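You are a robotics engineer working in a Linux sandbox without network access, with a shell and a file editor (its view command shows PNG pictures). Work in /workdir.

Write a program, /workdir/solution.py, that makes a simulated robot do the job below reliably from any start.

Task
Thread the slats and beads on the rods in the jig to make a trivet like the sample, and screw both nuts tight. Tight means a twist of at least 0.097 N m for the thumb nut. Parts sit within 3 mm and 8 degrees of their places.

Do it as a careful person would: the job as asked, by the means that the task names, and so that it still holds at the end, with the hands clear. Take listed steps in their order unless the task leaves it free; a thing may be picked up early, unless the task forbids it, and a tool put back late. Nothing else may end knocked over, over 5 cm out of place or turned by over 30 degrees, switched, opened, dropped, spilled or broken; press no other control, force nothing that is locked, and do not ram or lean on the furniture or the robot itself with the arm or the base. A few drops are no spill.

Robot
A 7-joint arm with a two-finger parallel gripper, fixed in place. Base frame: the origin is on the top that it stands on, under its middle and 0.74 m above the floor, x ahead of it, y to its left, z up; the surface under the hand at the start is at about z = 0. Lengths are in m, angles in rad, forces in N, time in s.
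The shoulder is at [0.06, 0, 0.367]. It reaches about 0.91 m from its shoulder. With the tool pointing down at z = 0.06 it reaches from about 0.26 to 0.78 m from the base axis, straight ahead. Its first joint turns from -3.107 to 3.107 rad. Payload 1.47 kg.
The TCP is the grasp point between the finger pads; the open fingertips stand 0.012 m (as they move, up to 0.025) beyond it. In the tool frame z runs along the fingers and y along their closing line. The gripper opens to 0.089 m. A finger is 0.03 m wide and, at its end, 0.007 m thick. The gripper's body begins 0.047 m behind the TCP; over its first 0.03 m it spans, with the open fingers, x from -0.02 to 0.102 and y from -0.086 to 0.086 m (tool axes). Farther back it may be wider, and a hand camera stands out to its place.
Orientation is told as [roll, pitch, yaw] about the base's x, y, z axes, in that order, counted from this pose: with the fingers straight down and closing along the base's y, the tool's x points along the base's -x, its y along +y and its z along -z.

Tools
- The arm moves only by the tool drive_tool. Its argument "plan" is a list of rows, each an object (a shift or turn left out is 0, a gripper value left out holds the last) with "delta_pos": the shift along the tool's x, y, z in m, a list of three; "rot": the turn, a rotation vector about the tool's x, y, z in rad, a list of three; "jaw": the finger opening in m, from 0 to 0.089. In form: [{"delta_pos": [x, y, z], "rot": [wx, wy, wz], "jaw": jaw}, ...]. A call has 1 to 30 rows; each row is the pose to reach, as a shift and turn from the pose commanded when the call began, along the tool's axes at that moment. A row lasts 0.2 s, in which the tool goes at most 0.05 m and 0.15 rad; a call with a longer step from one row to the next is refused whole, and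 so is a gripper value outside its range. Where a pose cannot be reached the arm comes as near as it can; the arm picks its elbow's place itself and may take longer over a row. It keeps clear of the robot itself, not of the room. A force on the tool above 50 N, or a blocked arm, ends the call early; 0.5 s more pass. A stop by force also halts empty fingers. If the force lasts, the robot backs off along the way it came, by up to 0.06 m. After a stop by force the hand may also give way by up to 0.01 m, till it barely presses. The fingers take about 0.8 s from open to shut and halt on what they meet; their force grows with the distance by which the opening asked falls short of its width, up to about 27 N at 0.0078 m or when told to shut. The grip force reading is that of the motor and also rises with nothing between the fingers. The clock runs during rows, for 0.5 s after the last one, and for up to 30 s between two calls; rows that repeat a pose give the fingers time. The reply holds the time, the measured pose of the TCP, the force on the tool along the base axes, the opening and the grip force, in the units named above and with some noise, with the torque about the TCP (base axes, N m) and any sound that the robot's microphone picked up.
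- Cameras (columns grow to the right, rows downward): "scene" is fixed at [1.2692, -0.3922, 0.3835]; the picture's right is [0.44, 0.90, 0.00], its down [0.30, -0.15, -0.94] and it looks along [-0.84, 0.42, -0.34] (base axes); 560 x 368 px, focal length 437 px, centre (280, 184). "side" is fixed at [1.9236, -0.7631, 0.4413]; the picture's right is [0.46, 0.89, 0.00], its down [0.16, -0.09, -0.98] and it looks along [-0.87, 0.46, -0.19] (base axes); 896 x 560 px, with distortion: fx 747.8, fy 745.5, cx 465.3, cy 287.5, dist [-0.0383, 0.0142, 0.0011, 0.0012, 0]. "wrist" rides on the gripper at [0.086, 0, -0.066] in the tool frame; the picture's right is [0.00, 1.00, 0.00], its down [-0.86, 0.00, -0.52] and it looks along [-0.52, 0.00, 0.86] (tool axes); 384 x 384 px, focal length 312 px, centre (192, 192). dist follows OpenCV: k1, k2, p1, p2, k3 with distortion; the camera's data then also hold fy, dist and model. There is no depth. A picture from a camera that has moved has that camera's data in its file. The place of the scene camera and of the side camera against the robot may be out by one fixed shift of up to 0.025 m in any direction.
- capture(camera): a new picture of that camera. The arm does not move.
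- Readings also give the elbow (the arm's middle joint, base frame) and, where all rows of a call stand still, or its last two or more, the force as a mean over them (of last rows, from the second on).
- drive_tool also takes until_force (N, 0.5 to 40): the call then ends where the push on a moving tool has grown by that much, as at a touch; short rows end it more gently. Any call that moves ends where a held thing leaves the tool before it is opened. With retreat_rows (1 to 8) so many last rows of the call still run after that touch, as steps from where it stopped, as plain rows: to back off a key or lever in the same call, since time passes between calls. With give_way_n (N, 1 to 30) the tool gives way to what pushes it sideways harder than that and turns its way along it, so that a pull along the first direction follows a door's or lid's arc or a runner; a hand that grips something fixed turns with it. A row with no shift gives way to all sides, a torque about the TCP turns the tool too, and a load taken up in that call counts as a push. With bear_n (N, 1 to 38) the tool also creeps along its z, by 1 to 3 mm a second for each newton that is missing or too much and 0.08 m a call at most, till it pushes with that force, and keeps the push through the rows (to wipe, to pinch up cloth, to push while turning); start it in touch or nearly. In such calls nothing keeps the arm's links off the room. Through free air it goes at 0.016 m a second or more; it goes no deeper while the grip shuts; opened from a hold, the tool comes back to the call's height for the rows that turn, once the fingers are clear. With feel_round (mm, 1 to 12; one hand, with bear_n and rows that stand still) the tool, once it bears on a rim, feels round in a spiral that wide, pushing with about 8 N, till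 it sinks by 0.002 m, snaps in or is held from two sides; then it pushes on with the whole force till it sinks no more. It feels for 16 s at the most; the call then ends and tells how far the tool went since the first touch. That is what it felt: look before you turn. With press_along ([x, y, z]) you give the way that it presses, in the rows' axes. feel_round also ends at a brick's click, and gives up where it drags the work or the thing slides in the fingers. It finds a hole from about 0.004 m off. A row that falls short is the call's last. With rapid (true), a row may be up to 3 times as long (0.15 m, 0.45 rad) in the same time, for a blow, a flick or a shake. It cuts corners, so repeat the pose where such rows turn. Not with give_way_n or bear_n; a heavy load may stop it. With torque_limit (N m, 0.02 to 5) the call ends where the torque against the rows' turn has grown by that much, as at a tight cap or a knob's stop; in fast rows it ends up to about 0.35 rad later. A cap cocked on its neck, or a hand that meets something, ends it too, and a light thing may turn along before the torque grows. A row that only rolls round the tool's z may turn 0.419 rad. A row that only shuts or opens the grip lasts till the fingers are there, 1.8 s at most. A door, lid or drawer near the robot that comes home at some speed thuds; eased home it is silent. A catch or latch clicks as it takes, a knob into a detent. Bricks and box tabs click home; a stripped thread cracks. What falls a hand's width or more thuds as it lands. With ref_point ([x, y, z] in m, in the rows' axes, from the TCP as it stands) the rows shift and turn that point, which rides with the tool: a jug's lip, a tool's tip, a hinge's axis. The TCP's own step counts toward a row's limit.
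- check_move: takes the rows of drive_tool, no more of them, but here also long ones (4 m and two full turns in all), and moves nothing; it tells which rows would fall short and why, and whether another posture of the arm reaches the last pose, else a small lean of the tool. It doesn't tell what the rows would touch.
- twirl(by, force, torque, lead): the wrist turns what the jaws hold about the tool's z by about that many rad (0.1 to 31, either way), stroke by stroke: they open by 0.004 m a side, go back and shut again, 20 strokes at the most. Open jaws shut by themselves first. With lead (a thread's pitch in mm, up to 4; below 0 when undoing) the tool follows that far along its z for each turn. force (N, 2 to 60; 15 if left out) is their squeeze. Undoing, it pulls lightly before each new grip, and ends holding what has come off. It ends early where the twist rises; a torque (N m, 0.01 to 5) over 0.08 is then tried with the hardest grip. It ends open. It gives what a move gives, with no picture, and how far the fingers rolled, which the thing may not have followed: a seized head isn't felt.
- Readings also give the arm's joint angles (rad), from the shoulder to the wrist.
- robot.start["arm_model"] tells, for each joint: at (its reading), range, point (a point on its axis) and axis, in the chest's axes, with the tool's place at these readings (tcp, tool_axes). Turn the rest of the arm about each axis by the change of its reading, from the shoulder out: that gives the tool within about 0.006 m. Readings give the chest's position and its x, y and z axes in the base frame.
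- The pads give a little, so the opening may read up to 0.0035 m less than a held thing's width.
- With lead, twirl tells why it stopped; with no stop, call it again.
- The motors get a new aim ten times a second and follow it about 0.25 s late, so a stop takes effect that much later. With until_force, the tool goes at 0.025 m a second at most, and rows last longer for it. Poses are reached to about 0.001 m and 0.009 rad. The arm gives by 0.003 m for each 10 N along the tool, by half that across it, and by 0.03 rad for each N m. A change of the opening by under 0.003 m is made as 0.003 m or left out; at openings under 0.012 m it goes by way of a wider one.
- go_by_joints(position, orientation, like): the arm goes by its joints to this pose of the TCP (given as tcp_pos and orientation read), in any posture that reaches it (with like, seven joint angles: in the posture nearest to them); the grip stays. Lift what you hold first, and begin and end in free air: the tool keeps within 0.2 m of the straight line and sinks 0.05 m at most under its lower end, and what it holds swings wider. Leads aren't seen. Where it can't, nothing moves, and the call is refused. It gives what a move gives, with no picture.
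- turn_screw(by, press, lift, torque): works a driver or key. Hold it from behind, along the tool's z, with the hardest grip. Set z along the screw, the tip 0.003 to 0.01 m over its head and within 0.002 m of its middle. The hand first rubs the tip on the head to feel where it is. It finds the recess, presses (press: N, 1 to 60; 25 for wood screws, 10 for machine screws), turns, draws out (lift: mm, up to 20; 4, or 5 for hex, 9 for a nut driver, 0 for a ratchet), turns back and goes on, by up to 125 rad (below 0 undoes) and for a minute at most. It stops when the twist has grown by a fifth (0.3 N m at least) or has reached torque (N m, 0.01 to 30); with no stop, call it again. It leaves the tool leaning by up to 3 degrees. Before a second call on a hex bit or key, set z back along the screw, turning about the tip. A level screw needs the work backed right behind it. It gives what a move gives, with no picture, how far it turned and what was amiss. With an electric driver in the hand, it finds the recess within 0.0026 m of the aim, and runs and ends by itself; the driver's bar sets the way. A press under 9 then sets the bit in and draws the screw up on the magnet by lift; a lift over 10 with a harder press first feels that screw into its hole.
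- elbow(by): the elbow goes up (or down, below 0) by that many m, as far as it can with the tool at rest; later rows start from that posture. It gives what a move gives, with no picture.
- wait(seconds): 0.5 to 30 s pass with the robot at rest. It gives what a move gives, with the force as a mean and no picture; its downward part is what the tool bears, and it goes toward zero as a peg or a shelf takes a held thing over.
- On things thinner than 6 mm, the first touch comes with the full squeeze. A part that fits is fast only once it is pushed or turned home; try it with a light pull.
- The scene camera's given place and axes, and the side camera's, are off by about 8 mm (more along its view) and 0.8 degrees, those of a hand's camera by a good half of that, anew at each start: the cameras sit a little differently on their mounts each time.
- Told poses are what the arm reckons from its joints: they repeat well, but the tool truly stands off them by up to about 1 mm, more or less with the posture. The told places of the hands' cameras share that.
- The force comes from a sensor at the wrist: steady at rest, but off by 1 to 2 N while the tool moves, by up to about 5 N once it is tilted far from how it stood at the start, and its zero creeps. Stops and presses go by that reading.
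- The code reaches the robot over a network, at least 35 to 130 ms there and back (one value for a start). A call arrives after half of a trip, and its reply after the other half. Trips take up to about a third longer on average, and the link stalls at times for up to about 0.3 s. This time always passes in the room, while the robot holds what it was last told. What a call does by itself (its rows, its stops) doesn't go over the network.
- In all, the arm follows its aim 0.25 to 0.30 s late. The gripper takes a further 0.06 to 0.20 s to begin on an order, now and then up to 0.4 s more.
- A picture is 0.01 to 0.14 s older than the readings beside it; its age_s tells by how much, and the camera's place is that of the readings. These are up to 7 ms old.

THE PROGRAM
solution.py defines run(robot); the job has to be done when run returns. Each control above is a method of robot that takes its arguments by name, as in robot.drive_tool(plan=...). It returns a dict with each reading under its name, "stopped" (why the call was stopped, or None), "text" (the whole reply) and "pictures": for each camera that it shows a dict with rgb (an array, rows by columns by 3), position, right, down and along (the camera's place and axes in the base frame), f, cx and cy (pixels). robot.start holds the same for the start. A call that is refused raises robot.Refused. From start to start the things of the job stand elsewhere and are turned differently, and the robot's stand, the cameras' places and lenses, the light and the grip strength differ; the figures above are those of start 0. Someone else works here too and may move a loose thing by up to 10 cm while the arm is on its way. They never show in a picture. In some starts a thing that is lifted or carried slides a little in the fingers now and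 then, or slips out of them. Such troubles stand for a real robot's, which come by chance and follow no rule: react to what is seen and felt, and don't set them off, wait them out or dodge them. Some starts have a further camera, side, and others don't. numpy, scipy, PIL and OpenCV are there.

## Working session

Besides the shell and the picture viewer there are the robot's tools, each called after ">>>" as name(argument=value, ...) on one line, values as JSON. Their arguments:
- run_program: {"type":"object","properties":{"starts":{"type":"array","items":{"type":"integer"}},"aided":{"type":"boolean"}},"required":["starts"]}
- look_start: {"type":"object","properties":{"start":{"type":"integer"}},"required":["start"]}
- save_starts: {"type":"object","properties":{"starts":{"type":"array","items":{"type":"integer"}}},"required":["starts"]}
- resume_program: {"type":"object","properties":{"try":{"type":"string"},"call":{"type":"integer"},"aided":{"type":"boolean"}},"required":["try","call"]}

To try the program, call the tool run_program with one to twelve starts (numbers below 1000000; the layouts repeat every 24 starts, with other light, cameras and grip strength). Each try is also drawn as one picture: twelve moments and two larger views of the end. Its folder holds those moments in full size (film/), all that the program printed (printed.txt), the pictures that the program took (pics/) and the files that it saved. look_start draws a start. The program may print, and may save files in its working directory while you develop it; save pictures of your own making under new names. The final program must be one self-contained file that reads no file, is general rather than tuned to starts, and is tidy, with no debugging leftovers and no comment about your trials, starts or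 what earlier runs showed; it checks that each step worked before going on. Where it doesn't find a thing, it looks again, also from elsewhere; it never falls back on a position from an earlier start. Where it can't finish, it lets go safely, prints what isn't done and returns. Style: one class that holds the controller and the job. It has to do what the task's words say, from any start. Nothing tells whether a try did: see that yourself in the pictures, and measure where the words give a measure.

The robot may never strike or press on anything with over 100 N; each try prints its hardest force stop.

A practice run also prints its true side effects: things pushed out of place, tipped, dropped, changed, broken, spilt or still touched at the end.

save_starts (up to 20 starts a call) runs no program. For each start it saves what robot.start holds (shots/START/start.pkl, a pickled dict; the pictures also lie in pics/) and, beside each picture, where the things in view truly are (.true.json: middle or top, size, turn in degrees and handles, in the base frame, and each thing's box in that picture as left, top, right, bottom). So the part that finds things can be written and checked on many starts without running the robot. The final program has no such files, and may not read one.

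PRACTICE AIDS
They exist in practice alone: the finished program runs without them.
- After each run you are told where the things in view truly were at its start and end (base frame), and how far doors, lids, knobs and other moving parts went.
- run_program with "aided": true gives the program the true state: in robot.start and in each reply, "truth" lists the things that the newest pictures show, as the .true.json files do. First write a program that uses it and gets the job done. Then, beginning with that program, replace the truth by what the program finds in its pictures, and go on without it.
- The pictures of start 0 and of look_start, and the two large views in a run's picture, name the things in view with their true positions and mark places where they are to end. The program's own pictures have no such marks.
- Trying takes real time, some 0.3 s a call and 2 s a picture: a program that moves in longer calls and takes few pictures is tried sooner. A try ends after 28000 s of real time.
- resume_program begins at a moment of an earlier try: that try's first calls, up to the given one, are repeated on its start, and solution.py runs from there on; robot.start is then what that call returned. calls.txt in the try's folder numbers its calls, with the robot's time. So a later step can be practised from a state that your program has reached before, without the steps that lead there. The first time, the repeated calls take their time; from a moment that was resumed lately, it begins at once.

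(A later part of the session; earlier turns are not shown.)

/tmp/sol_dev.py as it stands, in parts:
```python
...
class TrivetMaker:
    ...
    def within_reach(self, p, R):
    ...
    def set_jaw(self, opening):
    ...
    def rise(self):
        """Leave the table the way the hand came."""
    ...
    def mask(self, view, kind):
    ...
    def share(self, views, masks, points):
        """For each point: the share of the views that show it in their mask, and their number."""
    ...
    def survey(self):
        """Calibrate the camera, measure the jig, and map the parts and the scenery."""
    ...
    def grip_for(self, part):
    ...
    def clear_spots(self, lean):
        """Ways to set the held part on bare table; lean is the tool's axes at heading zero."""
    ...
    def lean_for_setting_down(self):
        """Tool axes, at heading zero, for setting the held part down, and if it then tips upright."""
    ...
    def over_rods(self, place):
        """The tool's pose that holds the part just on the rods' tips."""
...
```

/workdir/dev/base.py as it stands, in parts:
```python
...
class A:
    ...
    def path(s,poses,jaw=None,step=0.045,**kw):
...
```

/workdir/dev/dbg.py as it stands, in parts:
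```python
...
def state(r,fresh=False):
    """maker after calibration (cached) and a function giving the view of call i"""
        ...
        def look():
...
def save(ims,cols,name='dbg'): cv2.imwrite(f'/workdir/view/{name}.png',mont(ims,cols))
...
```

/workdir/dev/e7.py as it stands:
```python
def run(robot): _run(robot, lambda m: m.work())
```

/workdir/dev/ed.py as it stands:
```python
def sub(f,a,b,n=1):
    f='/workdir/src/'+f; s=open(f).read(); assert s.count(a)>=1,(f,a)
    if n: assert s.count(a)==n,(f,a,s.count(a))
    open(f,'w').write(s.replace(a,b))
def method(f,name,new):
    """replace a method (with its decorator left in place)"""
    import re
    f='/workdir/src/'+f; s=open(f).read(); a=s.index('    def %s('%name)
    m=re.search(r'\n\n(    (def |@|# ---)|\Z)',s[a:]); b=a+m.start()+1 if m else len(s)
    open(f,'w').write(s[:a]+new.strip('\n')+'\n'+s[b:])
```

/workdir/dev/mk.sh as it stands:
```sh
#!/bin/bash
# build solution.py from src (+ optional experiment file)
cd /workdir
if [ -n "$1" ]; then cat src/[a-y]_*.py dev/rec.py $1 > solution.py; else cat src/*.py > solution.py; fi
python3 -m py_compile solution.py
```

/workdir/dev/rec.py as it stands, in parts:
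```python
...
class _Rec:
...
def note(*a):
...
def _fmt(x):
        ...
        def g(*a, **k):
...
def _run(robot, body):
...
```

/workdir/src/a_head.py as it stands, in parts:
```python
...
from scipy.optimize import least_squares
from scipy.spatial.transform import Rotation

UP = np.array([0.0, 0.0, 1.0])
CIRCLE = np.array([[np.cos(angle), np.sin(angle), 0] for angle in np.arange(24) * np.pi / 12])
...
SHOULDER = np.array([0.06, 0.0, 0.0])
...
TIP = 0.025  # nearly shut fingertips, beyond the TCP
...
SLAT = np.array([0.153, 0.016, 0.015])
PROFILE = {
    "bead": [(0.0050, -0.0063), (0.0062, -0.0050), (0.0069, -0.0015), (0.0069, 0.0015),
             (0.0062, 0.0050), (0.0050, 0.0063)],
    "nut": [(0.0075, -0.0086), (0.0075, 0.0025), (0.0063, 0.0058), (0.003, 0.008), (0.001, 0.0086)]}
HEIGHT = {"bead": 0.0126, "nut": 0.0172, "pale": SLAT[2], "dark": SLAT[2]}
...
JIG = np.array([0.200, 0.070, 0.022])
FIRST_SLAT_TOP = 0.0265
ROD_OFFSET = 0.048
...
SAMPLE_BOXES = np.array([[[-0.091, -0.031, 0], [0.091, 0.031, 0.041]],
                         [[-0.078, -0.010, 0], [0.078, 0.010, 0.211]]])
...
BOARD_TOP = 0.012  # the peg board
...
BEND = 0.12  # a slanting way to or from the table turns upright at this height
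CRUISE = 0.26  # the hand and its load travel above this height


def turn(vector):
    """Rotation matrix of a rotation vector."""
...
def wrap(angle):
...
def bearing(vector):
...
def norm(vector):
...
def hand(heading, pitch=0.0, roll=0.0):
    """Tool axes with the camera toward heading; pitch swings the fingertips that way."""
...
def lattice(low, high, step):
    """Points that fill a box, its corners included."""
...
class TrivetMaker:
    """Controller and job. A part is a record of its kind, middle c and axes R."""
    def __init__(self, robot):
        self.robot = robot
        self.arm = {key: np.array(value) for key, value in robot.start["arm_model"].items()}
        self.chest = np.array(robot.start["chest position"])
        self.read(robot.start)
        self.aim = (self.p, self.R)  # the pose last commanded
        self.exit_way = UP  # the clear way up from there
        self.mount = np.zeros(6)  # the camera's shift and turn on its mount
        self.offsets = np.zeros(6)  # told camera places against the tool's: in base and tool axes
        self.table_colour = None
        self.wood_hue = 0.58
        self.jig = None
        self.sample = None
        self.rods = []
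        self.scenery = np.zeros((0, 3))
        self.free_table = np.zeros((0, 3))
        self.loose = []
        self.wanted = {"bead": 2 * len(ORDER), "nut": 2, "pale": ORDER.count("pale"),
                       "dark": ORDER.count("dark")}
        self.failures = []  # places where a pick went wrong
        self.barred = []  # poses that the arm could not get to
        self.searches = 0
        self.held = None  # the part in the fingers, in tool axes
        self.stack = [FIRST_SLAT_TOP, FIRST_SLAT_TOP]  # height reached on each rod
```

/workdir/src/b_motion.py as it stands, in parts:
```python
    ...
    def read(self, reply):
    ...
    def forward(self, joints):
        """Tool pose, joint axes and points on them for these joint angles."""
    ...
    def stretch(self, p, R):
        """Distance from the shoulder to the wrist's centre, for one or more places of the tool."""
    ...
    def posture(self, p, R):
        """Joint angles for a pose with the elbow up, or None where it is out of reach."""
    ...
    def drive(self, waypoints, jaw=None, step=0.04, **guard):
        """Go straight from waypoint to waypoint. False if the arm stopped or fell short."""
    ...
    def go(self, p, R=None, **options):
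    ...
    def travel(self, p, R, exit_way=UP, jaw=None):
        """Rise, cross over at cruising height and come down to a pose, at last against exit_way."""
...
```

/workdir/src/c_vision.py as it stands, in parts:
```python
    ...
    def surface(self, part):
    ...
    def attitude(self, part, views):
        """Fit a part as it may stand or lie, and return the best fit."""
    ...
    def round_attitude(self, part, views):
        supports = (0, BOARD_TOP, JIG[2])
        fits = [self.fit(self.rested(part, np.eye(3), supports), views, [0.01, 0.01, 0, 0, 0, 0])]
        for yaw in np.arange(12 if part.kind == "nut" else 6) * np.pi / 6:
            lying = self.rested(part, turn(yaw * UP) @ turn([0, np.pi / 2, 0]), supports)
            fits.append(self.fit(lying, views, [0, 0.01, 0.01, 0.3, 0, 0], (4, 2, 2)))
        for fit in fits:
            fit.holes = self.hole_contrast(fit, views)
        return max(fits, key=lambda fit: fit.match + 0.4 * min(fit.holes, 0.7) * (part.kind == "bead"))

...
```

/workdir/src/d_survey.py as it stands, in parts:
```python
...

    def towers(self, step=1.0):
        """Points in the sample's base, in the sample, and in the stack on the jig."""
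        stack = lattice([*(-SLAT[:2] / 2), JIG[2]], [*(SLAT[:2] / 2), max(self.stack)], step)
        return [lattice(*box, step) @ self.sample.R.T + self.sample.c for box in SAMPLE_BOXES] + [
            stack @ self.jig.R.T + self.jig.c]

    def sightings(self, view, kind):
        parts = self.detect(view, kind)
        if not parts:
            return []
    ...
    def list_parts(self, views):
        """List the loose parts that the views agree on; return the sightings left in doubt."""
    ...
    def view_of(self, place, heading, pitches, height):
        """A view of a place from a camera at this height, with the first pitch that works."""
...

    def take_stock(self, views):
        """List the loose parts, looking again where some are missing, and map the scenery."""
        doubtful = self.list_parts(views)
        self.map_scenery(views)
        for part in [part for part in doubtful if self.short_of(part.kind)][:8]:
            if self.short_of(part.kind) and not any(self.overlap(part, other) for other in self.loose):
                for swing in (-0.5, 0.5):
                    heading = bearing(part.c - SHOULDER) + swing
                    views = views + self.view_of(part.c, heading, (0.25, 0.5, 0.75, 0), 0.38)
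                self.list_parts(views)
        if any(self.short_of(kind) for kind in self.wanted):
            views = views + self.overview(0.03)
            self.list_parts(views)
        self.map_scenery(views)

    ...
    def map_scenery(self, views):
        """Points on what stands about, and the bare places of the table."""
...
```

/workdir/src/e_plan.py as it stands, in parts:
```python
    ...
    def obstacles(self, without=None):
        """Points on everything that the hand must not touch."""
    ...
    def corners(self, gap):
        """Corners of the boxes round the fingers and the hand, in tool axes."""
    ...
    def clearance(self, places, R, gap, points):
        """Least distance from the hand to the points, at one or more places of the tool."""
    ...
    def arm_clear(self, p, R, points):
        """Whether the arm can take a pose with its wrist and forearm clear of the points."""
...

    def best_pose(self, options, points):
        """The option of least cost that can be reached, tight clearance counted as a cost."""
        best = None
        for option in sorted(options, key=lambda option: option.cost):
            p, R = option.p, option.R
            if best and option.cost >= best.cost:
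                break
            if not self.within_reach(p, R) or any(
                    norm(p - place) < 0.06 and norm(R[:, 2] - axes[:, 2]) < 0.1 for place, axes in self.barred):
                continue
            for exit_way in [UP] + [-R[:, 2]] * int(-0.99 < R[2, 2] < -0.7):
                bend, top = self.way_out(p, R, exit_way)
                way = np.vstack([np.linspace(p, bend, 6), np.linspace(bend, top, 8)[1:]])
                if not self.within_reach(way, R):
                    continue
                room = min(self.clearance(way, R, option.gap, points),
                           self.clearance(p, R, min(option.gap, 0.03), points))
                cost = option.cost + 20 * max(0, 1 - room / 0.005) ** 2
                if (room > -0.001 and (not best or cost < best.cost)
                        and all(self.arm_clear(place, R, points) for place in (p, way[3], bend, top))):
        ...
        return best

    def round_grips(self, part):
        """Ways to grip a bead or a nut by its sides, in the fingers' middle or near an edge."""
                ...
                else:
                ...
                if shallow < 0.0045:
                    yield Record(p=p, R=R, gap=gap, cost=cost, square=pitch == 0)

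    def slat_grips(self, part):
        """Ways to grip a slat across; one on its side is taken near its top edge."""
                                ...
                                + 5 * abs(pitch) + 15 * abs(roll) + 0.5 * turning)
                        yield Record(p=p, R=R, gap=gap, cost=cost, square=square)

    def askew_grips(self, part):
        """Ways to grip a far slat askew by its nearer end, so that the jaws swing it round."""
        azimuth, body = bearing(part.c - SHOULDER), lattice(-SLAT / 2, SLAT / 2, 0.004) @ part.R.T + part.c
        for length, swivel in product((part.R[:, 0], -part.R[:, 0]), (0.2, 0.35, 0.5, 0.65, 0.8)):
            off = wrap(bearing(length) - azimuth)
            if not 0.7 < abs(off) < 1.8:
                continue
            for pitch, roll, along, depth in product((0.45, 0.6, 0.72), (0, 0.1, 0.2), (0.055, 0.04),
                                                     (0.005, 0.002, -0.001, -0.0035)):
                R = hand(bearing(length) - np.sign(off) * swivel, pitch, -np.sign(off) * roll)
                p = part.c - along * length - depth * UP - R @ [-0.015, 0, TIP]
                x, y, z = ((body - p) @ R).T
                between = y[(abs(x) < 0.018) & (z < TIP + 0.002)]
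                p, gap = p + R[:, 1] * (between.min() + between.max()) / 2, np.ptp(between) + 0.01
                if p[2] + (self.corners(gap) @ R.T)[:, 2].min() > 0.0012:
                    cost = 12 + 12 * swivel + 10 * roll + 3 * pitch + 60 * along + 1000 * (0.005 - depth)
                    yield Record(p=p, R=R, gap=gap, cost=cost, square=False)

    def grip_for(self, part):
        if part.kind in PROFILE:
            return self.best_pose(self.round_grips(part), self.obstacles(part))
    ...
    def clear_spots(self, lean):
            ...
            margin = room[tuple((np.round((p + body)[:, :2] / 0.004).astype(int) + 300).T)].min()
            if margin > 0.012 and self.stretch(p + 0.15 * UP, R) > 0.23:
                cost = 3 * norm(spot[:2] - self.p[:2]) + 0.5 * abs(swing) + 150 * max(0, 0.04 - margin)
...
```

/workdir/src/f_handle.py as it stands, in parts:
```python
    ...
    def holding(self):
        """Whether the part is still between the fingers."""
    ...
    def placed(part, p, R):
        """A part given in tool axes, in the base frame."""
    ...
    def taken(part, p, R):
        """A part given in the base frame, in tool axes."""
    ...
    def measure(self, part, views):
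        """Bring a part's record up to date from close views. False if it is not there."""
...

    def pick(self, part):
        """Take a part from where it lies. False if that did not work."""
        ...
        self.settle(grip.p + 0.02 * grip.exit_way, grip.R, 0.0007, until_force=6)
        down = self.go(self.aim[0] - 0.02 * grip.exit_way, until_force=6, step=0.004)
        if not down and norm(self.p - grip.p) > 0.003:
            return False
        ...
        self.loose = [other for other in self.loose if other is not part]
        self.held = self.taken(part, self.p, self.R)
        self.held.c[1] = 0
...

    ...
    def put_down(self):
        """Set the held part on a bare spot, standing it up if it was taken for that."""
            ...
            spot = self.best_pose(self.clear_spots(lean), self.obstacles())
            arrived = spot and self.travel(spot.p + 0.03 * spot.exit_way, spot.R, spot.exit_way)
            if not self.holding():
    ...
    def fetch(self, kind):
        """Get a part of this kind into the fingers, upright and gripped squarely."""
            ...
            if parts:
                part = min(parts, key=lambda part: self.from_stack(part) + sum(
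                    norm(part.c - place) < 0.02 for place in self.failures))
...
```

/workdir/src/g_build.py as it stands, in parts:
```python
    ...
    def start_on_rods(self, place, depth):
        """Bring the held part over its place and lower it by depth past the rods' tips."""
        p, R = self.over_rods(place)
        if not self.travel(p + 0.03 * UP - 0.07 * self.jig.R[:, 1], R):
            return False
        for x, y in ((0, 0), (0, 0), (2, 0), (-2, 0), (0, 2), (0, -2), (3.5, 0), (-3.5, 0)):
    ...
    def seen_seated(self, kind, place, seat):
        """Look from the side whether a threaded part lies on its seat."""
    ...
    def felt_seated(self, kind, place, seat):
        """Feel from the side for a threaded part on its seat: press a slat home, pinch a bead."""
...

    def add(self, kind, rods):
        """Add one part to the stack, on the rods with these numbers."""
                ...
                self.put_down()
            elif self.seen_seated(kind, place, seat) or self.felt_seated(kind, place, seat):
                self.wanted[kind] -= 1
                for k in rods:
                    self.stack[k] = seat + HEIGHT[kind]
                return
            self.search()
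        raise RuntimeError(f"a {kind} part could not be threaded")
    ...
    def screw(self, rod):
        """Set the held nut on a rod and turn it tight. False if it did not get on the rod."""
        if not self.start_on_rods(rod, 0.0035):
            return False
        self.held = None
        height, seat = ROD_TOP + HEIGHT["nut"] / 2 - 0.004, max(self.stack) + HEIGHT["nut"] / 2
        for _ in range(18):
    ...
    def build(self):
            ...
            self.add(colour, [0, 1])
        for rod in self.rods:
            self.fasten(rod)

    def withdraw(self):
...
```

View /workdir/view/dbg.png

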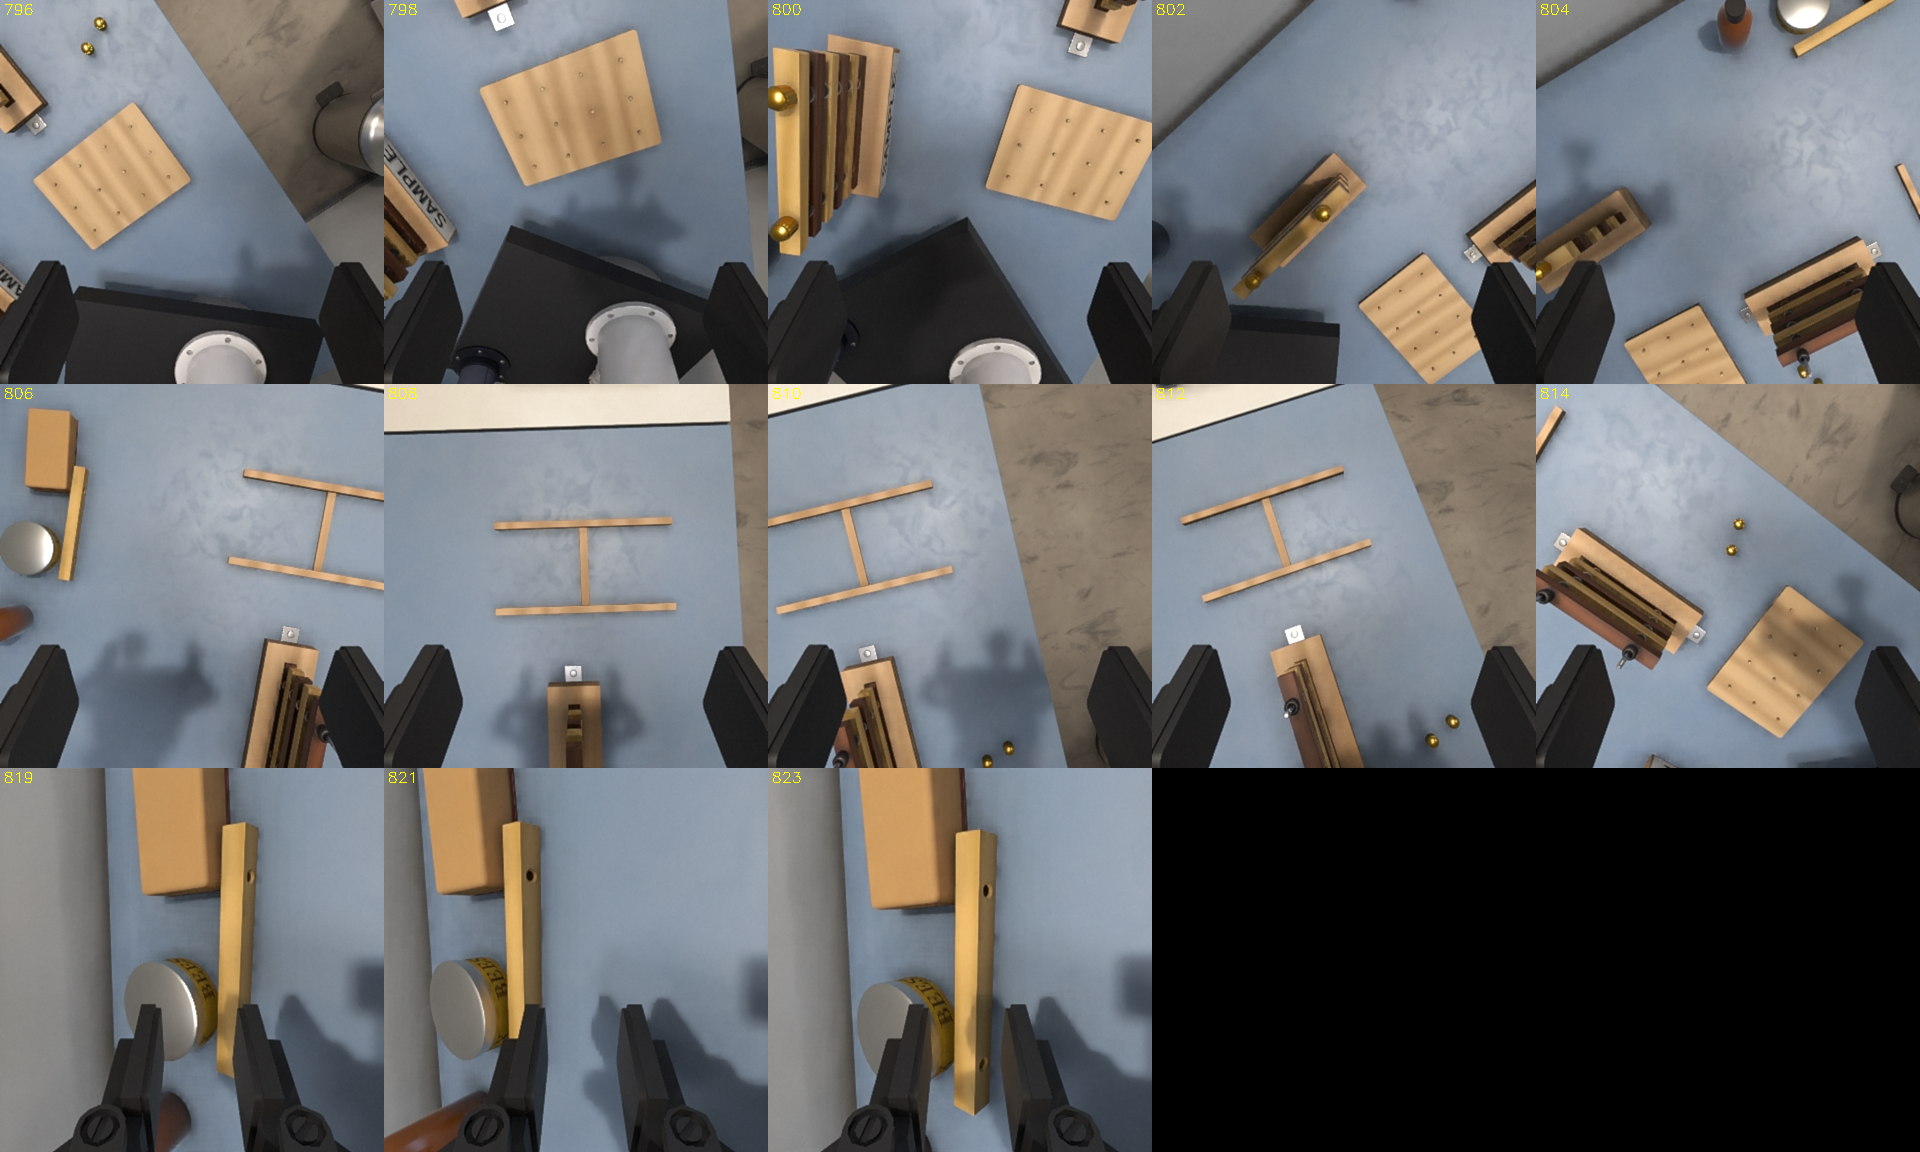

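```bash
cd /workdir/dev; grep -h 'tighten' ../runs/019_start*/notes.txt | sed -E 's/.*-> ([0-9.]+) .* grip ([0-9.]+).*/\1 (\2)/' | tr '\n' ' '; echo; cat > t_h.py <<'E'
from dbg import *
ims=[]
for run,i in [a.split(':') for a in sys.argv[1:]]:
    m,view=state(run); v=view(int(i)); ims.append(cv2.resize(v.rgb[...,::-1],None,fx=2,fy=2,interpolation=cv2.INTER_CUBIC))
save(ims,len(ims))
E
python3 t_h.py 019_start30:136 019_start30:346; grep -B4 -A2 'check_held() -> False' ../runs/019_start30/notes.txt | cut -c1-170; grep -B3 -A2 '#110 TEXT' ../runs/019_start32/notes.txt | cut -c1-170;  grep -B3 -A2 REFUSED ../runs/019_start4[02]/notes.txt | cut -c1-220
```

```text
0.1500 (27.7) 0.1600 (28.1) 0.1500 (28.4) 0.1500 (28.0) 0.1500 (27.5) 0.1475 (27.5) 0.1525 (27.8) 0.1925 (28.0) 0.1650 (27.9) 0.1600 (28.4) 0.1500 (28.0) 0.1500 (27.9) 0.1500 (27.2) 0.1475 (28.0) 0.1600 (25.8) 0.1500 (26.7) 0.1400 (20.1) 0.1425 (19.5) 0.1500 (27.5) 
  #118 grip_for(pale[ 282.5 -610.7    7.5] y51 t0 m0.88 h1.22 v6) -> pose[ 282. -611.   28.] tilt 0 gap 30 cost 0.5 room 8.3 sq True  
  #128 measure(pale[ 282.2 -611.4    7.5] y51 t0 m0.82 h1.46 v6, [3]) -> True TRUE pale slat [ 282. -611.    8.] y51 t0 
  #128 grip_for(pale[ 282.2 -611.4    7.5] y51 t0 m0.82 h1.46 v6) -> pose[ 282. -611.   28.] tilt 0 gap 30 cost 0.5 room 8.4 sq True  
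 #132 pick(pale[ 282.2 -611.4    7.5] y51 t0 m0.82 h1.46 v6) -> True gap 16.1 held pale[ 0.  0. 21.] y180 t0 m0.82 h1.46 v6 
  #136 check_held() -> False pale[ 0.  0. 21.] y180 t0 m0.82 h1.46 v6 
 #136 start_on_rods([ 288.9 -390.4    0. ], 0.0050) -> False  
    #140 drive stopped at [ 580.5 -300.9   28.5] aim [ 579.99 -299.99   22.5 ] F [0.  0.2 0.3] stopped in row 18: the force on the tool changed by as much as was asked; t
--
  #323 grip_for(bead[ 220.3 -188.     6.3] y0 t0 m0.95 h0.95 v6) -> pose[ 220. -188.   28.] tilt 0 gap 28 cost 0.0 room 12.9 sq True  
  #334 measure(bead[ 220.8 -188.3    6.3] y0 t0 m0.82 h1.35 v6, [3]) -> True TRUE black bead [ 220. -188.    6.] y113 t0 
  #334 grip_for(bead[ 220.8 -188.3    6.3] y0 t0 m0.82 h1.35 v6) -> pose[ 221. -188.   28.] tilt 0 gap 28 cost 0.0 room 13.2 sq True  
 #341 pick(bead[ 220.8 -188.3    6.3] y0 t0 m0.82 h1.35 v6) -> True gap 13.6 held bead[ 0.   0.  21.9] y-90 t0 m0.82 h1.35 v6 
  #346 check_held() -> False bead[ 0.   0.  21.9] y-90 t0 m0.82 h1.35 v6 
 #346 start_on_rods([ 322.7 -424.5    0. ], 0.0050) -> False  
    #350 drive stopped at [ 200.4 -560.2   25.2] aim [ 200.06 -559.98   22.23] F [ 0.3 -0.2  0.4] stopped in row 18: the force on the tool changed by as much as was asked
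 #100 pick(bead[ 243.9 -300.4    6.3] y0 t0 m0.82 h1.54 v19) -> True gap 14.3 held bead[-0.4  0.  21.3] y135 t0 m0.82 h1.54 v19 
  #105 check_held() -> True bead[ 0.3  0.  21.3] y161 t0 m0.89 h1.54 v19 
 #108 start_on_rods([ 326.2 -355.8    0. ], 0.0050) -> True  
    #110 TEXT heard: thud
 #114 seen_seated(bead, [ 326.2 -355.8    0. ], 0.0265) -> True  
#114 add(bead, [0]) -> None  
../runs/019_start40/notes.txt-  #554 measure(bead[433.4 236.6   6.9] y52 t90 m0.87 h1.34 v3, [3]) -> True TRUE black bead [433. 237.   7.] y145 t90 
../runs/019_start40/notes.txt-  #554 grip_for(bead[433.4 236.6   6.9] y52 t90 m0.87 h1.34 v3) -> pose[428. 229.  27.] tilt 0 gap 28 cost 1.4 room 13.2 sq True  
../runs/019_start40/notes.txt- #558 pick(bead[433.4 236.6   6.9] y52 t90 m0.87 h1.34 v3) -> True gap 13.2 held bead[-9.2  0.  20.9] y180 t90 m0.87 h1.34 v3 
../runs/019_start40/notes.txt:    REFUSED go_by_joints it found no way there; nothing moved
../runs/019_start40/notes.txt-    #561 swing True drive_tool [508.68 292.62 286.36] [ 1.28  0.24 -0.78  2.64 -0.2  -0.74  0.27] None
../runs/019_start40/notes.txt-    #563 drive stopped at [509.2 292.7  28.1] aim [508.68 292.62  20.36] F [-0.3 -3.5 -1.1] stopped in row 16: the force on the tool changed by as much as was asked; the commanded po
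--
../runs/019_start42/notes.txt- #760 measure(nut[ 263.  -254.6    7.5] y106 t90 m0.83 h0.00 v3, [3]) -> True  
../runs/019_start42/notes.txt- #760 grip_for(nut[ 263.  -254.6    7.5] y106 t90 m0.83 h0.00 v3) -> pose[ 260. -245.   27.] tilt 0 gap 29 cost 1.4 room 18.3 sq True  
../runs/019_start42/notes.txt-#764 pick(nut[ 263.  -254.6    7.5] y106 t90 m0.83 h0.00 v3) -> True gap 13.9 held nut[-9.4  0.  20.1] y-0 t90 m0.83 h0.00 v3 
../runs/019_start42/notes.txt:    REFUSED go_by_joints it found no way there; nothing moved
../runs/019_start42/notes.txt-    #768 swing True drive_tool [ 429.54 -252.84  289.41] [ 0.41 -0.07 -0.99  2.95  0.07 -0.82 -0.08] None
../runs/019_start42/notes.txt-    #770 drive stopped at [ 429.5 -252.4   31. ] aim [ 429.54 -252.84   23.41] F [0.2 0.7 2.1] stopped in row 17: the force on the tool changed by as much as was asked; the commanded po
```

View /workdir/view/dbg.png

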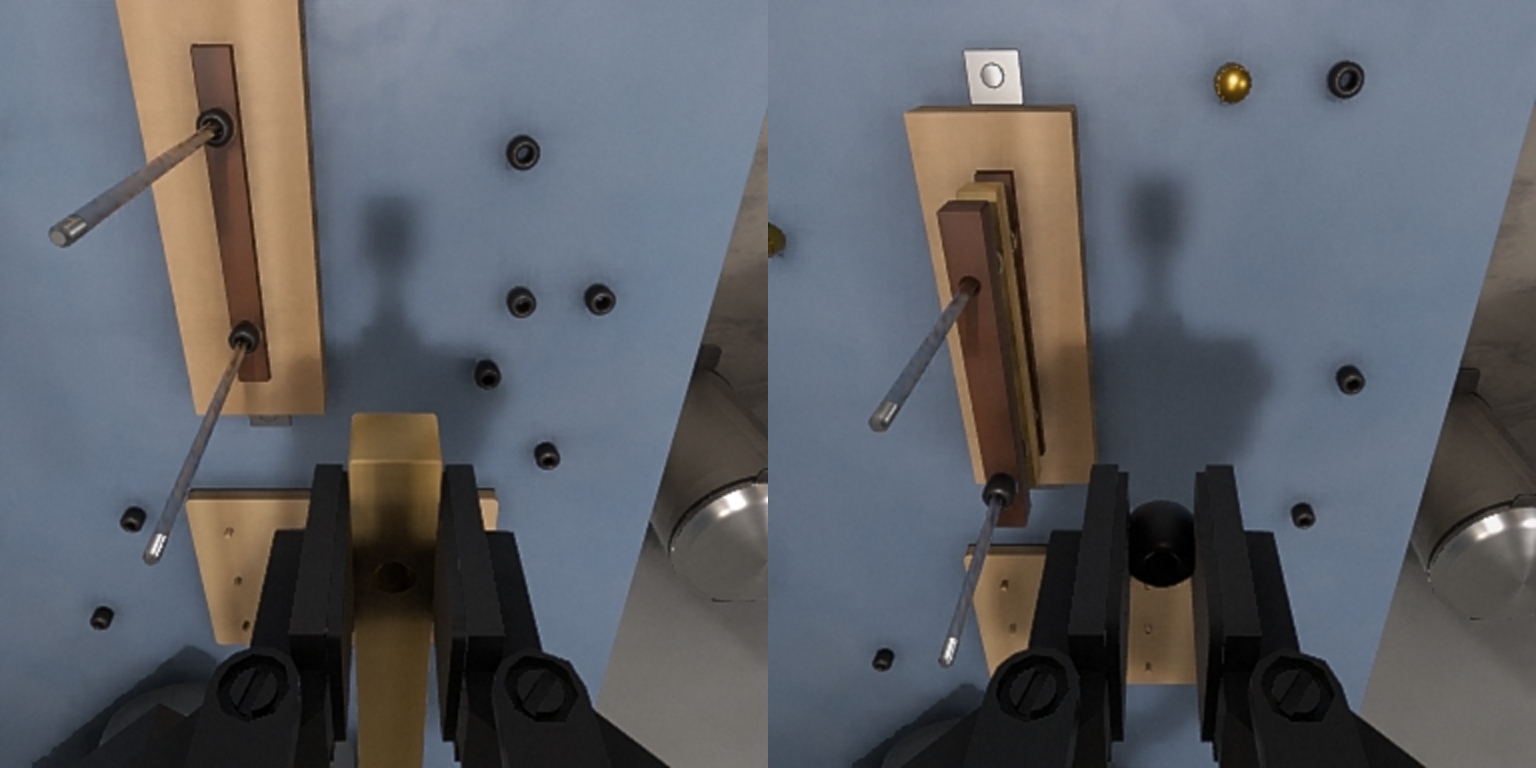

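```bash
cd /workdir; cp -r src /tmp/src_bak_019; cd dev; python3 - <<'E'
from ed import *
sub('a_head.py','''CRUISE = 0.26  # the hand and its load travel above this height
''','''CRUISE = 0.26  # above this height the hand is clear of everything
LOW = 0.045  # parts are carried at this height where nothing is in the way
''')
sub('a_head.py','''        self.stack = [FIRST_SLAT_TOP, FIRST_SLAT_TOP]  # height reached on each rod
''','''        self.deck = FIRST_SLAT_TOP  # height of the stack's top slat
        self.stack = [self.deck, self.deck]  # height reached on each rod
''')
method('b_motion.py','way_out','''
    def underside(self, R):
        """Height of the lowest point of the hand and its load, counted from the TCP."""
        points = self.corners(0.03)
        if self.held:
            points = np.vstack([points, self.surface(self.held)])
        return (points @ R.T)[:, 2].min()

    def way_out(self, p, R, exit_way):
        """The way from p to cruising height, first along exit_way: its bend and its end."""
        bend = p + exit_way * max(0, BEND - p[2]) / exit_way[2]
        return bend, np.r_[bend[:2], max(bend[2], CRUISE - self.underside(R))]
''')
s=open('/workdir/src/b_motion.py').read().rstrip('\n')+'''

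    def low_way(self, p, R):
        """Poses from here to a pose that keep the held part as low as the things between allow."""
        ends = [self.posture(*self.aim), self.posture(p, R)]
        if any(joints is None for joints in ends):
            return []
        count = int(max(norm((p - self.p)[:2]) / 0.018, abs(ends[1] - ends[0]).max() / 0.11)) + 3
        poses = [self.forward(joints)[:2] for joints in np.linspace(*ends, count)]
        points, levels = self.obstacles(), []
        for at, axes in poses[1:-1]:
            for level in np.linspace(LOW, CRUISE, 8):
                if self.passes(np.r_[at[:2], level - self.underside(axes)], axes, points):
                    break
            levels.append(level)
        first, last = (at[2] + self.underside(axes) for at, axes in (poses[0], poses[-1]))
        levels = np.r_[first, ndimage.maximum_filter1d(np.r_[LOW, levels, LOW], 5), last]
        levels = np.minimum(np.maximum.accumulate(levels), np.maximum.accumulate(levels[::-1])[::-1])
        return [(np.r_[at[:2], level - self.underside(axes)], axes)
                for (at, axes), level in zip(poses, levels[1:])] + [(p, R)]

    def carry(self, p, R, exit_way=UP):
        """Bring the held part to a pose, keeping it low so that it comes to no harm if it slips."""
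        if self.exit_way[2] < 1 and not self.go(self.way_out(*self.aim, self.exit_way)[0]):
            return False
        self.exit_way = UP
        way = self.low_way(self.way_out(p, R, exit_way)[0] if exit_way[2] < 1 else p, R)
        if way and self.drive(way):
            self.exit_way = exit_way
            return norm(way[-1][0] - p) < 0.002 or self.go(p)
        return self.holding() and self.travel(p, R, exit_way)

'''
open('/workdir/src/b_motion.py','w').write(s)
sub('e_plan.py','''    def best_pose(self, options, points):''','''    def passes(self, p, R, points):
        """Whether the arm, the hand and its load all have room to spare at a pose."""
        load = self.surface(self.placed(self.held, p, R))
        near = points[((points > load.min(0) - 0.015) & (points < load.max(0) + 0.015)).all(1)]
        return ((norm(near[:, None] - load) > 0.015).all() and self.clearance(p, R, self.gap, points) > 0.01
                and self.arm_clear(p, R, points))

    def best_pose(self, options, points):''')
# grips tell how the part will lie in the shut jaws
sub('e_plan.py','yield Record(p=p, R=R, gap=gap, cost=cost, square=pitch == 0)','yield Record(p=p, R=R, gap=gap, cost=cost, square=pitch == 0, part=part)')
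sub('e_plan.py','yield Record(p=p, R=R, gap=gap, cost=cost, square=square)','yield Record(p=p, R=R, gap=gap, cost=cost, square=square, part=part)')
method('e_plan.py','askew_grips','''
    def askew_grips(self, part):
        """Ways to grip a far slat askew by its nearer end, so that the jaws swing it round."""
        azimuth, body = bearing(part.c - SHOULDER), lattice(-SLAT / 2, SLAT / 2, 0.004) @ part.R.T + part.c
        for length, swivel, along in product((part.R[:, 0], -part.R[:, 0]), np.linspace(0.2, 0.8, 5), (0.055, 0.04)):
            off = wrap(bearing(length) - azimuth)
            if not 0.7 < abs(off) < 1.8:
                continue
            pivot, spin = part.c - along * length, turn(-np.sign(off) * swivel * UP)
            swung = Record(**{**vars(part), "c": pivot + spin @ (along * length), "R": spin @ part.R})
            for pitch, roll, depth in product((0.45, 0.6, 0.72), (0, 0.1, 0.2), (0.005, 0.002, -0.001, -0.0035)):
                R = hand(bearing(spin @ length), pitch, -np.sign(off) * roll)
                p = pivot - depth * UP - R @ [-0.015, 0, TIP]
                x, y, z = ((body - p) @ R).T
                between = y[(abs(x) < 0.018) & (z < TIP + 0.002)]
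                p, gap = p + R[:, 1] * (between.min() + between.max()) / 2, np.ptp(between) + 0.01
                if p[2] + (self.corners(gap) @ R.T)[:, 2].min() > 0.0012:
                    cost = 12 + 12 * swivel + 10 * roll + 3 * pitch + 60 * along + 1000 * (0.005 - depth)
                    yield Record(p=p, R=R, gap=gap, cost=cost, square=False, part=swung)
''')
sub('f_handle.py','self.held = self.taken(part, self.p, self.R)','self.held = self.taken(grip.part, self.p, self.R)')
sub('e_plan.py','''            if margin > 0.012 and self.stretch(p + 0.15 * UP, R) > 0.23:''','''            if margin > 0.012 and self.stretch(p + 0.15 * UP, R) > 0.23 and self.stretch(p + CRUISE * UP, R) < 0.62:''')
sub('f_handle.py','arrived = spot and self.travel(','arrived = spot and self.carry(')
method('f_handle.py','from_stack','''
    def from_stack(self, place):
        """Distance of a place from the line of the stack."""
        x, y, _ = abs((place - self.jig.c) @ self.jig.R)
        return np.hypot(max(0, x - SLAT[0] / 2), y)
''')
sub('f_handle.py','self.from_stack(part)','self.from_stack(part.c)',2)
method('d_survey.py','towers','''
    def towers(self, step=1.0):
        """Sets of points that fill the sample's boxes, the stack, and the parts on top of that."""
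        boxes = [[[*(-SLAT[:2] / 2), JIG[2]], [*(SLAT[:2] / 2), self.deck]]]
        for x, height in zip((-ROD_OFFSET, ROD_OFFSET), self.stack):
            boxes.append([[x - 0.007, -0.007, self.deck], [x + 0.007, 0.007, height]])
        return [lattice(*box, step) @ tower.R.T + tower.c
                for tower, own in ((self.sample, SAMPLE_BOXES), (self.jig, boxes)) for box in own]
''')
sub('d_survey.py','''    def take_stock(self, views):''','''    def list_strays(self):
        """List the beads and nuts that have come to rest on the stack's top slat."""
        middle = self.jig.c + self.deck * UP
        views = [view for side in (-1.5, 1.5, -0.7)
                 for view in self.view_of(middle, bearing(self.jig.R[:, 0]) + side, (-0.2, 0.1), 0.33)]
        places = [middle + x * self.jig.R[:, 0] + 0.007 * UP
                  for x in np.arange(-12, 13) * 0.006 if abs(abs(x) - ROD_OFFSET) > 0.008]
        for kind in filter(self.short_of, PROFILE):
            fits = [self.fit(Record(kind=kind, c=c, R=np.eye(3), views=views), views,
                             [0.003, 0.003, 0.001, 0, 0, 0], (8, 5, 3, 2)) for c in places]
            for fit in sorted(fits, key=lambda fit: -fit.match)[:3]:
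                part = self.attitude(fit, views)
                if (part.match > 0.6 and min(norm((self.rods - part.c)[:, :2])) > 0.006
                        and abs(self.surface(part)[:, 2].min() - self.deck) < 0.001):
                    self.loose.append(part)
                    break

    def take_stock(self, views):''')
sub('d_survey.py','''            self.list_parts(views)
        self.map_scenery(views)

    def search''','''            self.list_parts(views)
        if any(map(self.short_of, PROFILE)):
            self.list_strays()
        self.map_scenery(views)

    def search''')
sub('c_vision.py','supports = (0, BOARD_TOP, JIG[2])','supports = (0, BOARD_TOP, JIG[2], self.deck)')
sub('g_build.py','''        if not self.travel(p + 0.03 * UP - 0.07 * self.jig.R[:, 1], R):
''','''        aside = np.copysign(0.1, (self.p - place) @ self.jig.R[:, 1]) * self.jig.R[:, 1]
        if not self.carry(p + 0.02 * UP + aside, R):
''')
sub('g_build.py','''            elif self.seen_seated(kind, place, seat) or self.felt_seated(kind, place, seat):
                self.wanted[kind] -= 1
                for k in rods:
                    self.stack[k] = seat + HEIGHT[kind]
                return
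''','''            elif self.from_stack(self.p) < 0.02 and (self.seen_seated(kind, place, seat)
                                                     or self.felt_seated(kind, place, seat)):
                self.count_in(kind, rods)
                return
''')
sub('g_build.py','''    def add(self, kind, rods):''','''    def count_in(self, kind, rods):
        """Note that a part now sits on the rods with these numbers."""
        self.wanted[kind] -= 1
        for k in rods:
            self.stack[k] += HEIGHT[kind]
        if kind not in PROFILE:
            self.deck = max(self.stack)

    def add(self, kind, rods):''')
sub('g_build.py','''        if not self.start_on_rods(rod, 0.0035):
            return False
''','''        if not self.start_on_rods(rod, 0.0035) and (self.holding() or self.from_stack(self.p) > 0.005):
            return False
''')
sub('g_build.py','max(self.stack) + HEIGHT["nut"] / 2','self.deck + HEIGHT["nut"] / 2')
method('g_build.py','fasten','''
    def fasten(self, k):
        """Fetch a nut and screw it tight on the rod with this number."""
        for _ in range(5):
            self.fetch("nut")
            if self.screw(self.rods[k]):
                self.count_in("nut", [k])
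                return
            if self.holding():
                self.put_down()
            self.search()
        raise RuntimeError("a nut could not be set on its rod")
''')
sub('g_build.py','''        for rod in self.rods:
            self.fasten(rod)
''','''        self.fasten(0)
        self.fasten(1)
''')
E
cd ..; dev/mk.sh dev/e7.py; tail -c 300 src/b_motion.py | cat -A | tail -4; head -c 100 src/c_vision.py
```

```text
            self.exit_way = exit_way$
            return norm(way[-1][0] - p) < 0.002 or self.go(p)$
        return self.holding() and self.travel(p, R, exit_way)$
$
    # ------------------------------------------------------------------ pictures

    def look(self
```

```bash
cd /workdir/dev; python3 - <<'E'
from ed import *
sub('b_motion.py','for at, axes in poses[1:-1]:','for at, axes in poses:')
sub('b_motion.py','ndimage.maximum_filter1d(np.r_[LOW, levels, LOW], 5)','ndimage.maximum_filter1d(levels, 5)')
sub('b_motion.py','/ 0.11)) + 3','/ 0.11)) + 2')
E
cd ..; dev/mk.sh dev/e7.py; cd dev; rm -f /tmp/state_*.pkl /tmp/stock_*.pkl; cat > t_low.py <<'E'
from dbg import *
import time,os
for run in sys.argv[1:]:
    m,view=state(run)
    f=f'/tmp/stock_{run}.pkl'
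    if os.path.exists(f) and not os.environ.get('F'): m.loose,m.scenery,m.free_table=pickle.load(open(f,'rb'))
    else:
        vs=[view(i) for i in m.caps[:17]]; m.list_parts(vs); m.map_scenery(vs)
        pickle.dump((m.loose,m.scenery,m.free_table),open(f,'wb'))
    m.deck=0.109; m.stack=[0.1216,0.109]; all_=list(m.loose)
    print('==',run)
    for n,p in enumerate(all_):
        m.loose=all_; m.held=None; g=m.grip_for(p)
        if not g: print('none'); continue
        m.loose=[o for o in all_ if o is not p]
        m.held=m.taken(g.part,g.p,g.R); m.held.square=g.square; m.aim=(g.p,g.R); m.p,m.R=g.p,g.R; m.gap=0.015
        t=time.process_time()
        if g.square and p.upright:
            place=m.rods[n%2] if p.kind in PROFILE else m.jig.c
            q,R=m.over_rods(place); q=q+0.02*UP+np.copysign(0.1,(m.p-place)@m.jig.R[:,1])*m.jig.R[:,1]; what='jig'
        else:
            lean,_=m.lean_for_setting_down(); s=m.best_pose(m.clear_spots(lean),m.obstacles()); q,R=s.p+0.03*s.exit_way,s.R; what='put'
        w=m.low_way(q,R)
        print('%-4s'%p.kind,(p.c[:2]*1000).round(),what,'slant' if g.exit_way[2]<1 else '','%.1fs'%(time.process_time()-t),''.join(str(int(round((a[2]+m.underside(b)-LOW)/0.0307))) for a,b in w))
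E
(python3 t_low.py 019_start40 > /tmp/a.txt &  python3 t_low.py 019_start34 > /tmp/b.txt; wait); cat /tmp/a.txt /tmp/b.txt
```

```text
== 019_start40
pale [551. 409.] jig  0.0s 00000005
pale [311. 574.] jig  0.1s 000000000005
dark [457. 649.] put slant 1.1s 0000033333330000000
dark [696. 456.] put  1.2s 000000000000000000000000000000000
pale [377. 733.] put slant 1.1s 003333333333000000
nut  [462. 248.] jig  0.1s 0000000005
nut  [495. 233.] jig  0.0s 0000005
bead [371. 265.] jig  0.1s 3333333333335
bead [249. 373.] jig  0.0s 00000005
bead [199. 203.] jig  0.1s 0000011112222222222225
bead [204. 392.] jig  0.1s 000000005
bead [147. 246.] put slant 0.8s 3333200000
bead [262. 430.] jig  0.0s 0000005
bead [208. 102.] put  0.8s 0000000000000000
bead [644. 358.] jig  0.1s 0000000000005
bead [597. 322.] jig  0.0s 0000005
bead [390.  85.] jig  0.1s 000000000000005
== 019_start34
pale [579.   4.] jig  0.1s 000000005
pale [ 592. -201.] jig  0.1s 000000000005
dark [ 863. -157.] put  1.2s 0000000000000011111000000
pale [ 747. -292.] put  1.2s 000000000000000000000000000000
dark [761. 114.] put  1.1s 00000000000000
nut  [564.  96.] jig  0.0s 00000005
nut  [ 227. -287.] jig  0.1s 0000000000000005
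bead [424.  14.] jig  0.1s 000000005
bead [ 387. -153.] jig  0.1s 000000005
bead [357. -13.] jig  0.1s 333333333335
bead [ 456. -155.] jig  0.1s 00000005
bead [403.  66.] jig  0.1s 0000000005
bead [ 496. -199.] jig  0.1s 000000005
bead [ 367. -202.] jig  0.1s 000000000005
bead [169.  16.] put slant 0.8s 22200000000000
bead [482. 102.] jig  0.0s 00000005
bead [ 399. -245.] jig  0.0s 00000005
```

```bash
cd /workdir/dev; python3 - <<'E'
from ed import *
sub('a_head.py','from scipy.spatial.transform import Rotation','from scipy.spatial import KDTree\nfrom scipy.spatial.transform import Rotation')
method('e_plan.py','grip_for','''
    def drags(self, part, points):
        """Ways to draw a part into the open with the shut fingertips pressed on its top."""
        azimuth, body = bearing(part.c - SHOULDER), self.surface(part)
        walls = KDTree(points[(points[:, 2] > body[:, 2].min() + 0.004) & (points[:, 2] < 0.06), :2])
        spots = part.c + np.outer([0] if part.kind in PROFILE else [0, -0.06, 0.06], part.R[:, 0])
        for pull in 0.04 * CIRCLE[::2]:
            rooms = [walls.query((body + share * pull)[:, :2])[0].min() for share in np.linspace(0, 1, 9)]
            on_table = norm((self.free_table - part.c - 1.7 * pull)[:, :2]).min() < 0.015
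            if not on_table or min(rooms) < min(rooms[0], 0.003) - 0.001:
                continue
            for spot, swing, pitch in product(spots, np.arange(-5, 6) * np.pi / 6, np.arange(-2, 3) * 0.35):
                R = hand(azimuth + swing, pitch)
                p = spot + HEIGHT[part.kind] / 2 * UP - R @ [-0.015 * np.sign(pitch), 0, TIP]
                if self.within_reach(p + pull, R) and self.clearance(p + pull, R, 0, points) > 0.002:
                    cost = (400 * max(0, 0.025 - rooms[-1]) + 50 * abs(norm(part.c + pull - SHOULDER) - 0.5)
                            + 3 * abs(pitch) + 0.5 * abs(swing) + 20 * norm(spot - part.c))
                    yield Record(p=p, R=R, gap=0, cost=cost, pull=pull)

    def grip_for(self, part):
        """The best grip on a part, or a drag where there is none or where grips keep failing."""
        points, grip = self.obstacles(part), None
        if self.failures_at(part) % 3 < 2:
            grips = self.round_grips(part) if part.kind in PROFILE else [
                *self.slat_grips(part), *self.askew_grips(part)]
            grip = self.best_pose(grips, points)
        return grip or self.best_pose(self.drags(part, points), points)

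    def failures_at(self, part):
        return sum(norm(part.c - place) < 0.02 for place in self.failures)
''')
sub('f_handle.py','''                part = min(parts, key=lambda part: self.from_stack(part.c) + sum(
                    norm(part.c - place) < 0.02 for place in self.failures))
''','''                part = min(parts, key=lambda part: self.from_stack(part.c) + self.failures_at(part))
''')
sub('f_handle.py','''        down = self.go(self.aim[0] - 0.02 * grip.exit_way, until_force=6, step=0.004)
''','''        if grip.gap == 0:
            self.drag(grip)
            return False
        down = self.go(self.aim[0] - 0.02 * grip.exit_way, until_force=6, step=0.004)
''')
sub('f_handle.py','''    def pick(self, part):''','''    def drag(self, grip):
        """Press the fingertips on the part below them and draw it aside."""
        if not self.go(self.aim[0] - 0.026 * grip.exit_way, until_force=2, step=0.002):
            self.go(self.aim[0] + grip.pull, bear_n=4, press_along=(-UP @ self.R).tolist(), step=0.003)
            self.aim, self.exit_way = (self.p, self.R), UP

    def pick(self, part):''')
E
cat > e8.py <<'E'
def body(m):
    m.survey()
    for kind in ('pale','bead','dark','nut'):
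        part = min((p for p in m.loose if p.kind == kind), key=lambda p: norm(p.c - SHOULDER) if kind != 'bead' else abs(norm(p.c - SHOULDER) - 0.45))
        m.failures = [part.c, part.c]
        if kind == 'dark':
            d = m.drags; m.drags = lambda a, b: [o for o in d(a, b) if o.R[2, 2] > -0.8]
        g = m.grip_for(part); note('PULL', g.pull * 1000)
        m.pick(part); m.failures = []
        m.drags = TrivetMaker.drags.__get__(m)
        m.go(m.p + 0.06 * UP); m.set_jaw(0.06); v = m.look()
        note('AFTER', [(t['name'], t['centre'], t['yaw'], t['tilt']) for t in m.rec.log[-1][2]['truth'] if norm(np.array(t['centre']) - part.c) < 0.07], 'was', _fmt(part))
    m.rise()
def run(robot): _run(robot, body)
E
cd ..; dev/mk.sh dev/e8.py; cd dev; cat > t_drag.py <<'E'
from dbg import *
import time
run='019_start40'
m,view=state(run); m.loose,m.scenery,m.free_table=pickle.load(open(f'/tmp/stock_{run}.pkl','rb'))
m.deck=0.1369; m.stack=[.1495,.1495]
vs=[view(i) for i in m.caps if 793<=i<=814]; m.wanted={'bead':0,'nut':2,'pale':1,'dark':0}; m.list_parts(vs); m.map_scenery(vs)
p=[p for p in m.loose if p.kind=='pale'][0]; print(m.measure(p,[view(i) for i in (819,821,823)]),p.c*1000)
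def show(p):
    t=time.process_time(); g=m.grip_for(p)
    print(g and ('p %s head %.0f tilt %.0f gap %.0f cost %.1f room %.1f'%((g.p*1000).round(),np.degrees(bearing(g.R[:,0])),np.degrees(np.arccos(-g.R[2,2]*.999999)),g.gap*1000,g.cost,g.room*1000),getattr(g,'pull',None)),'%.0fs'%(time.process_time()-t))
show(p)
S=m.scenery; near=(norm((S-p.c)[:,:2])<0.2)&(S[:,2]>0.025)&(S[:,2]<0.115)
bare,n=m.share(vs,[m.mask(v,'table') for v in vs],S)
print('near',near.sum(),'carved',(near&(bare>0.3)).sum()); m.scenery=S[~(near&(bare>0.3))]; show(p); m.scenery=S
for y,z in ((0.045,0.0075),(0.019,0.0295),(-0.045,0.0075)):
    q=Record(kind='pale',c=m.jig.c+m.jig.R@[0,y,z],R=m.jig.R,upright=True); print('beside jig',y,end=' '); show(q)
E
python3 t_drag.py
```

```text
True [347.62 773.68   7.5 ]
('p [309. 727.  44.] head 130 tilt 40 gap 0 cost 34.2 room 0.8', array([ 0.02, -0.03,  0.  ])) 4s
near 240 carved 38
('p [309. 727.  44.] head 130 tilt 40 gap 0 cost 34.2 room 0.8', array([ 0.02, -0.03,  0.  ])) 4s
beside jig 0.045 ('p [390. 430.  44.] head 142 tilt 40 gap 0 cost 13.7 room 1.5', array([-0.04,  0.  ,  0.  ])) 55s
beside jig 0.019 None 148s
beside jig -0.045 ('p [461. 360.  44.] head -48 tilt 40 gap 0 cost 12.2 room 1.7', array([-0.  , -0.04,  0.  ])) 57s
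```

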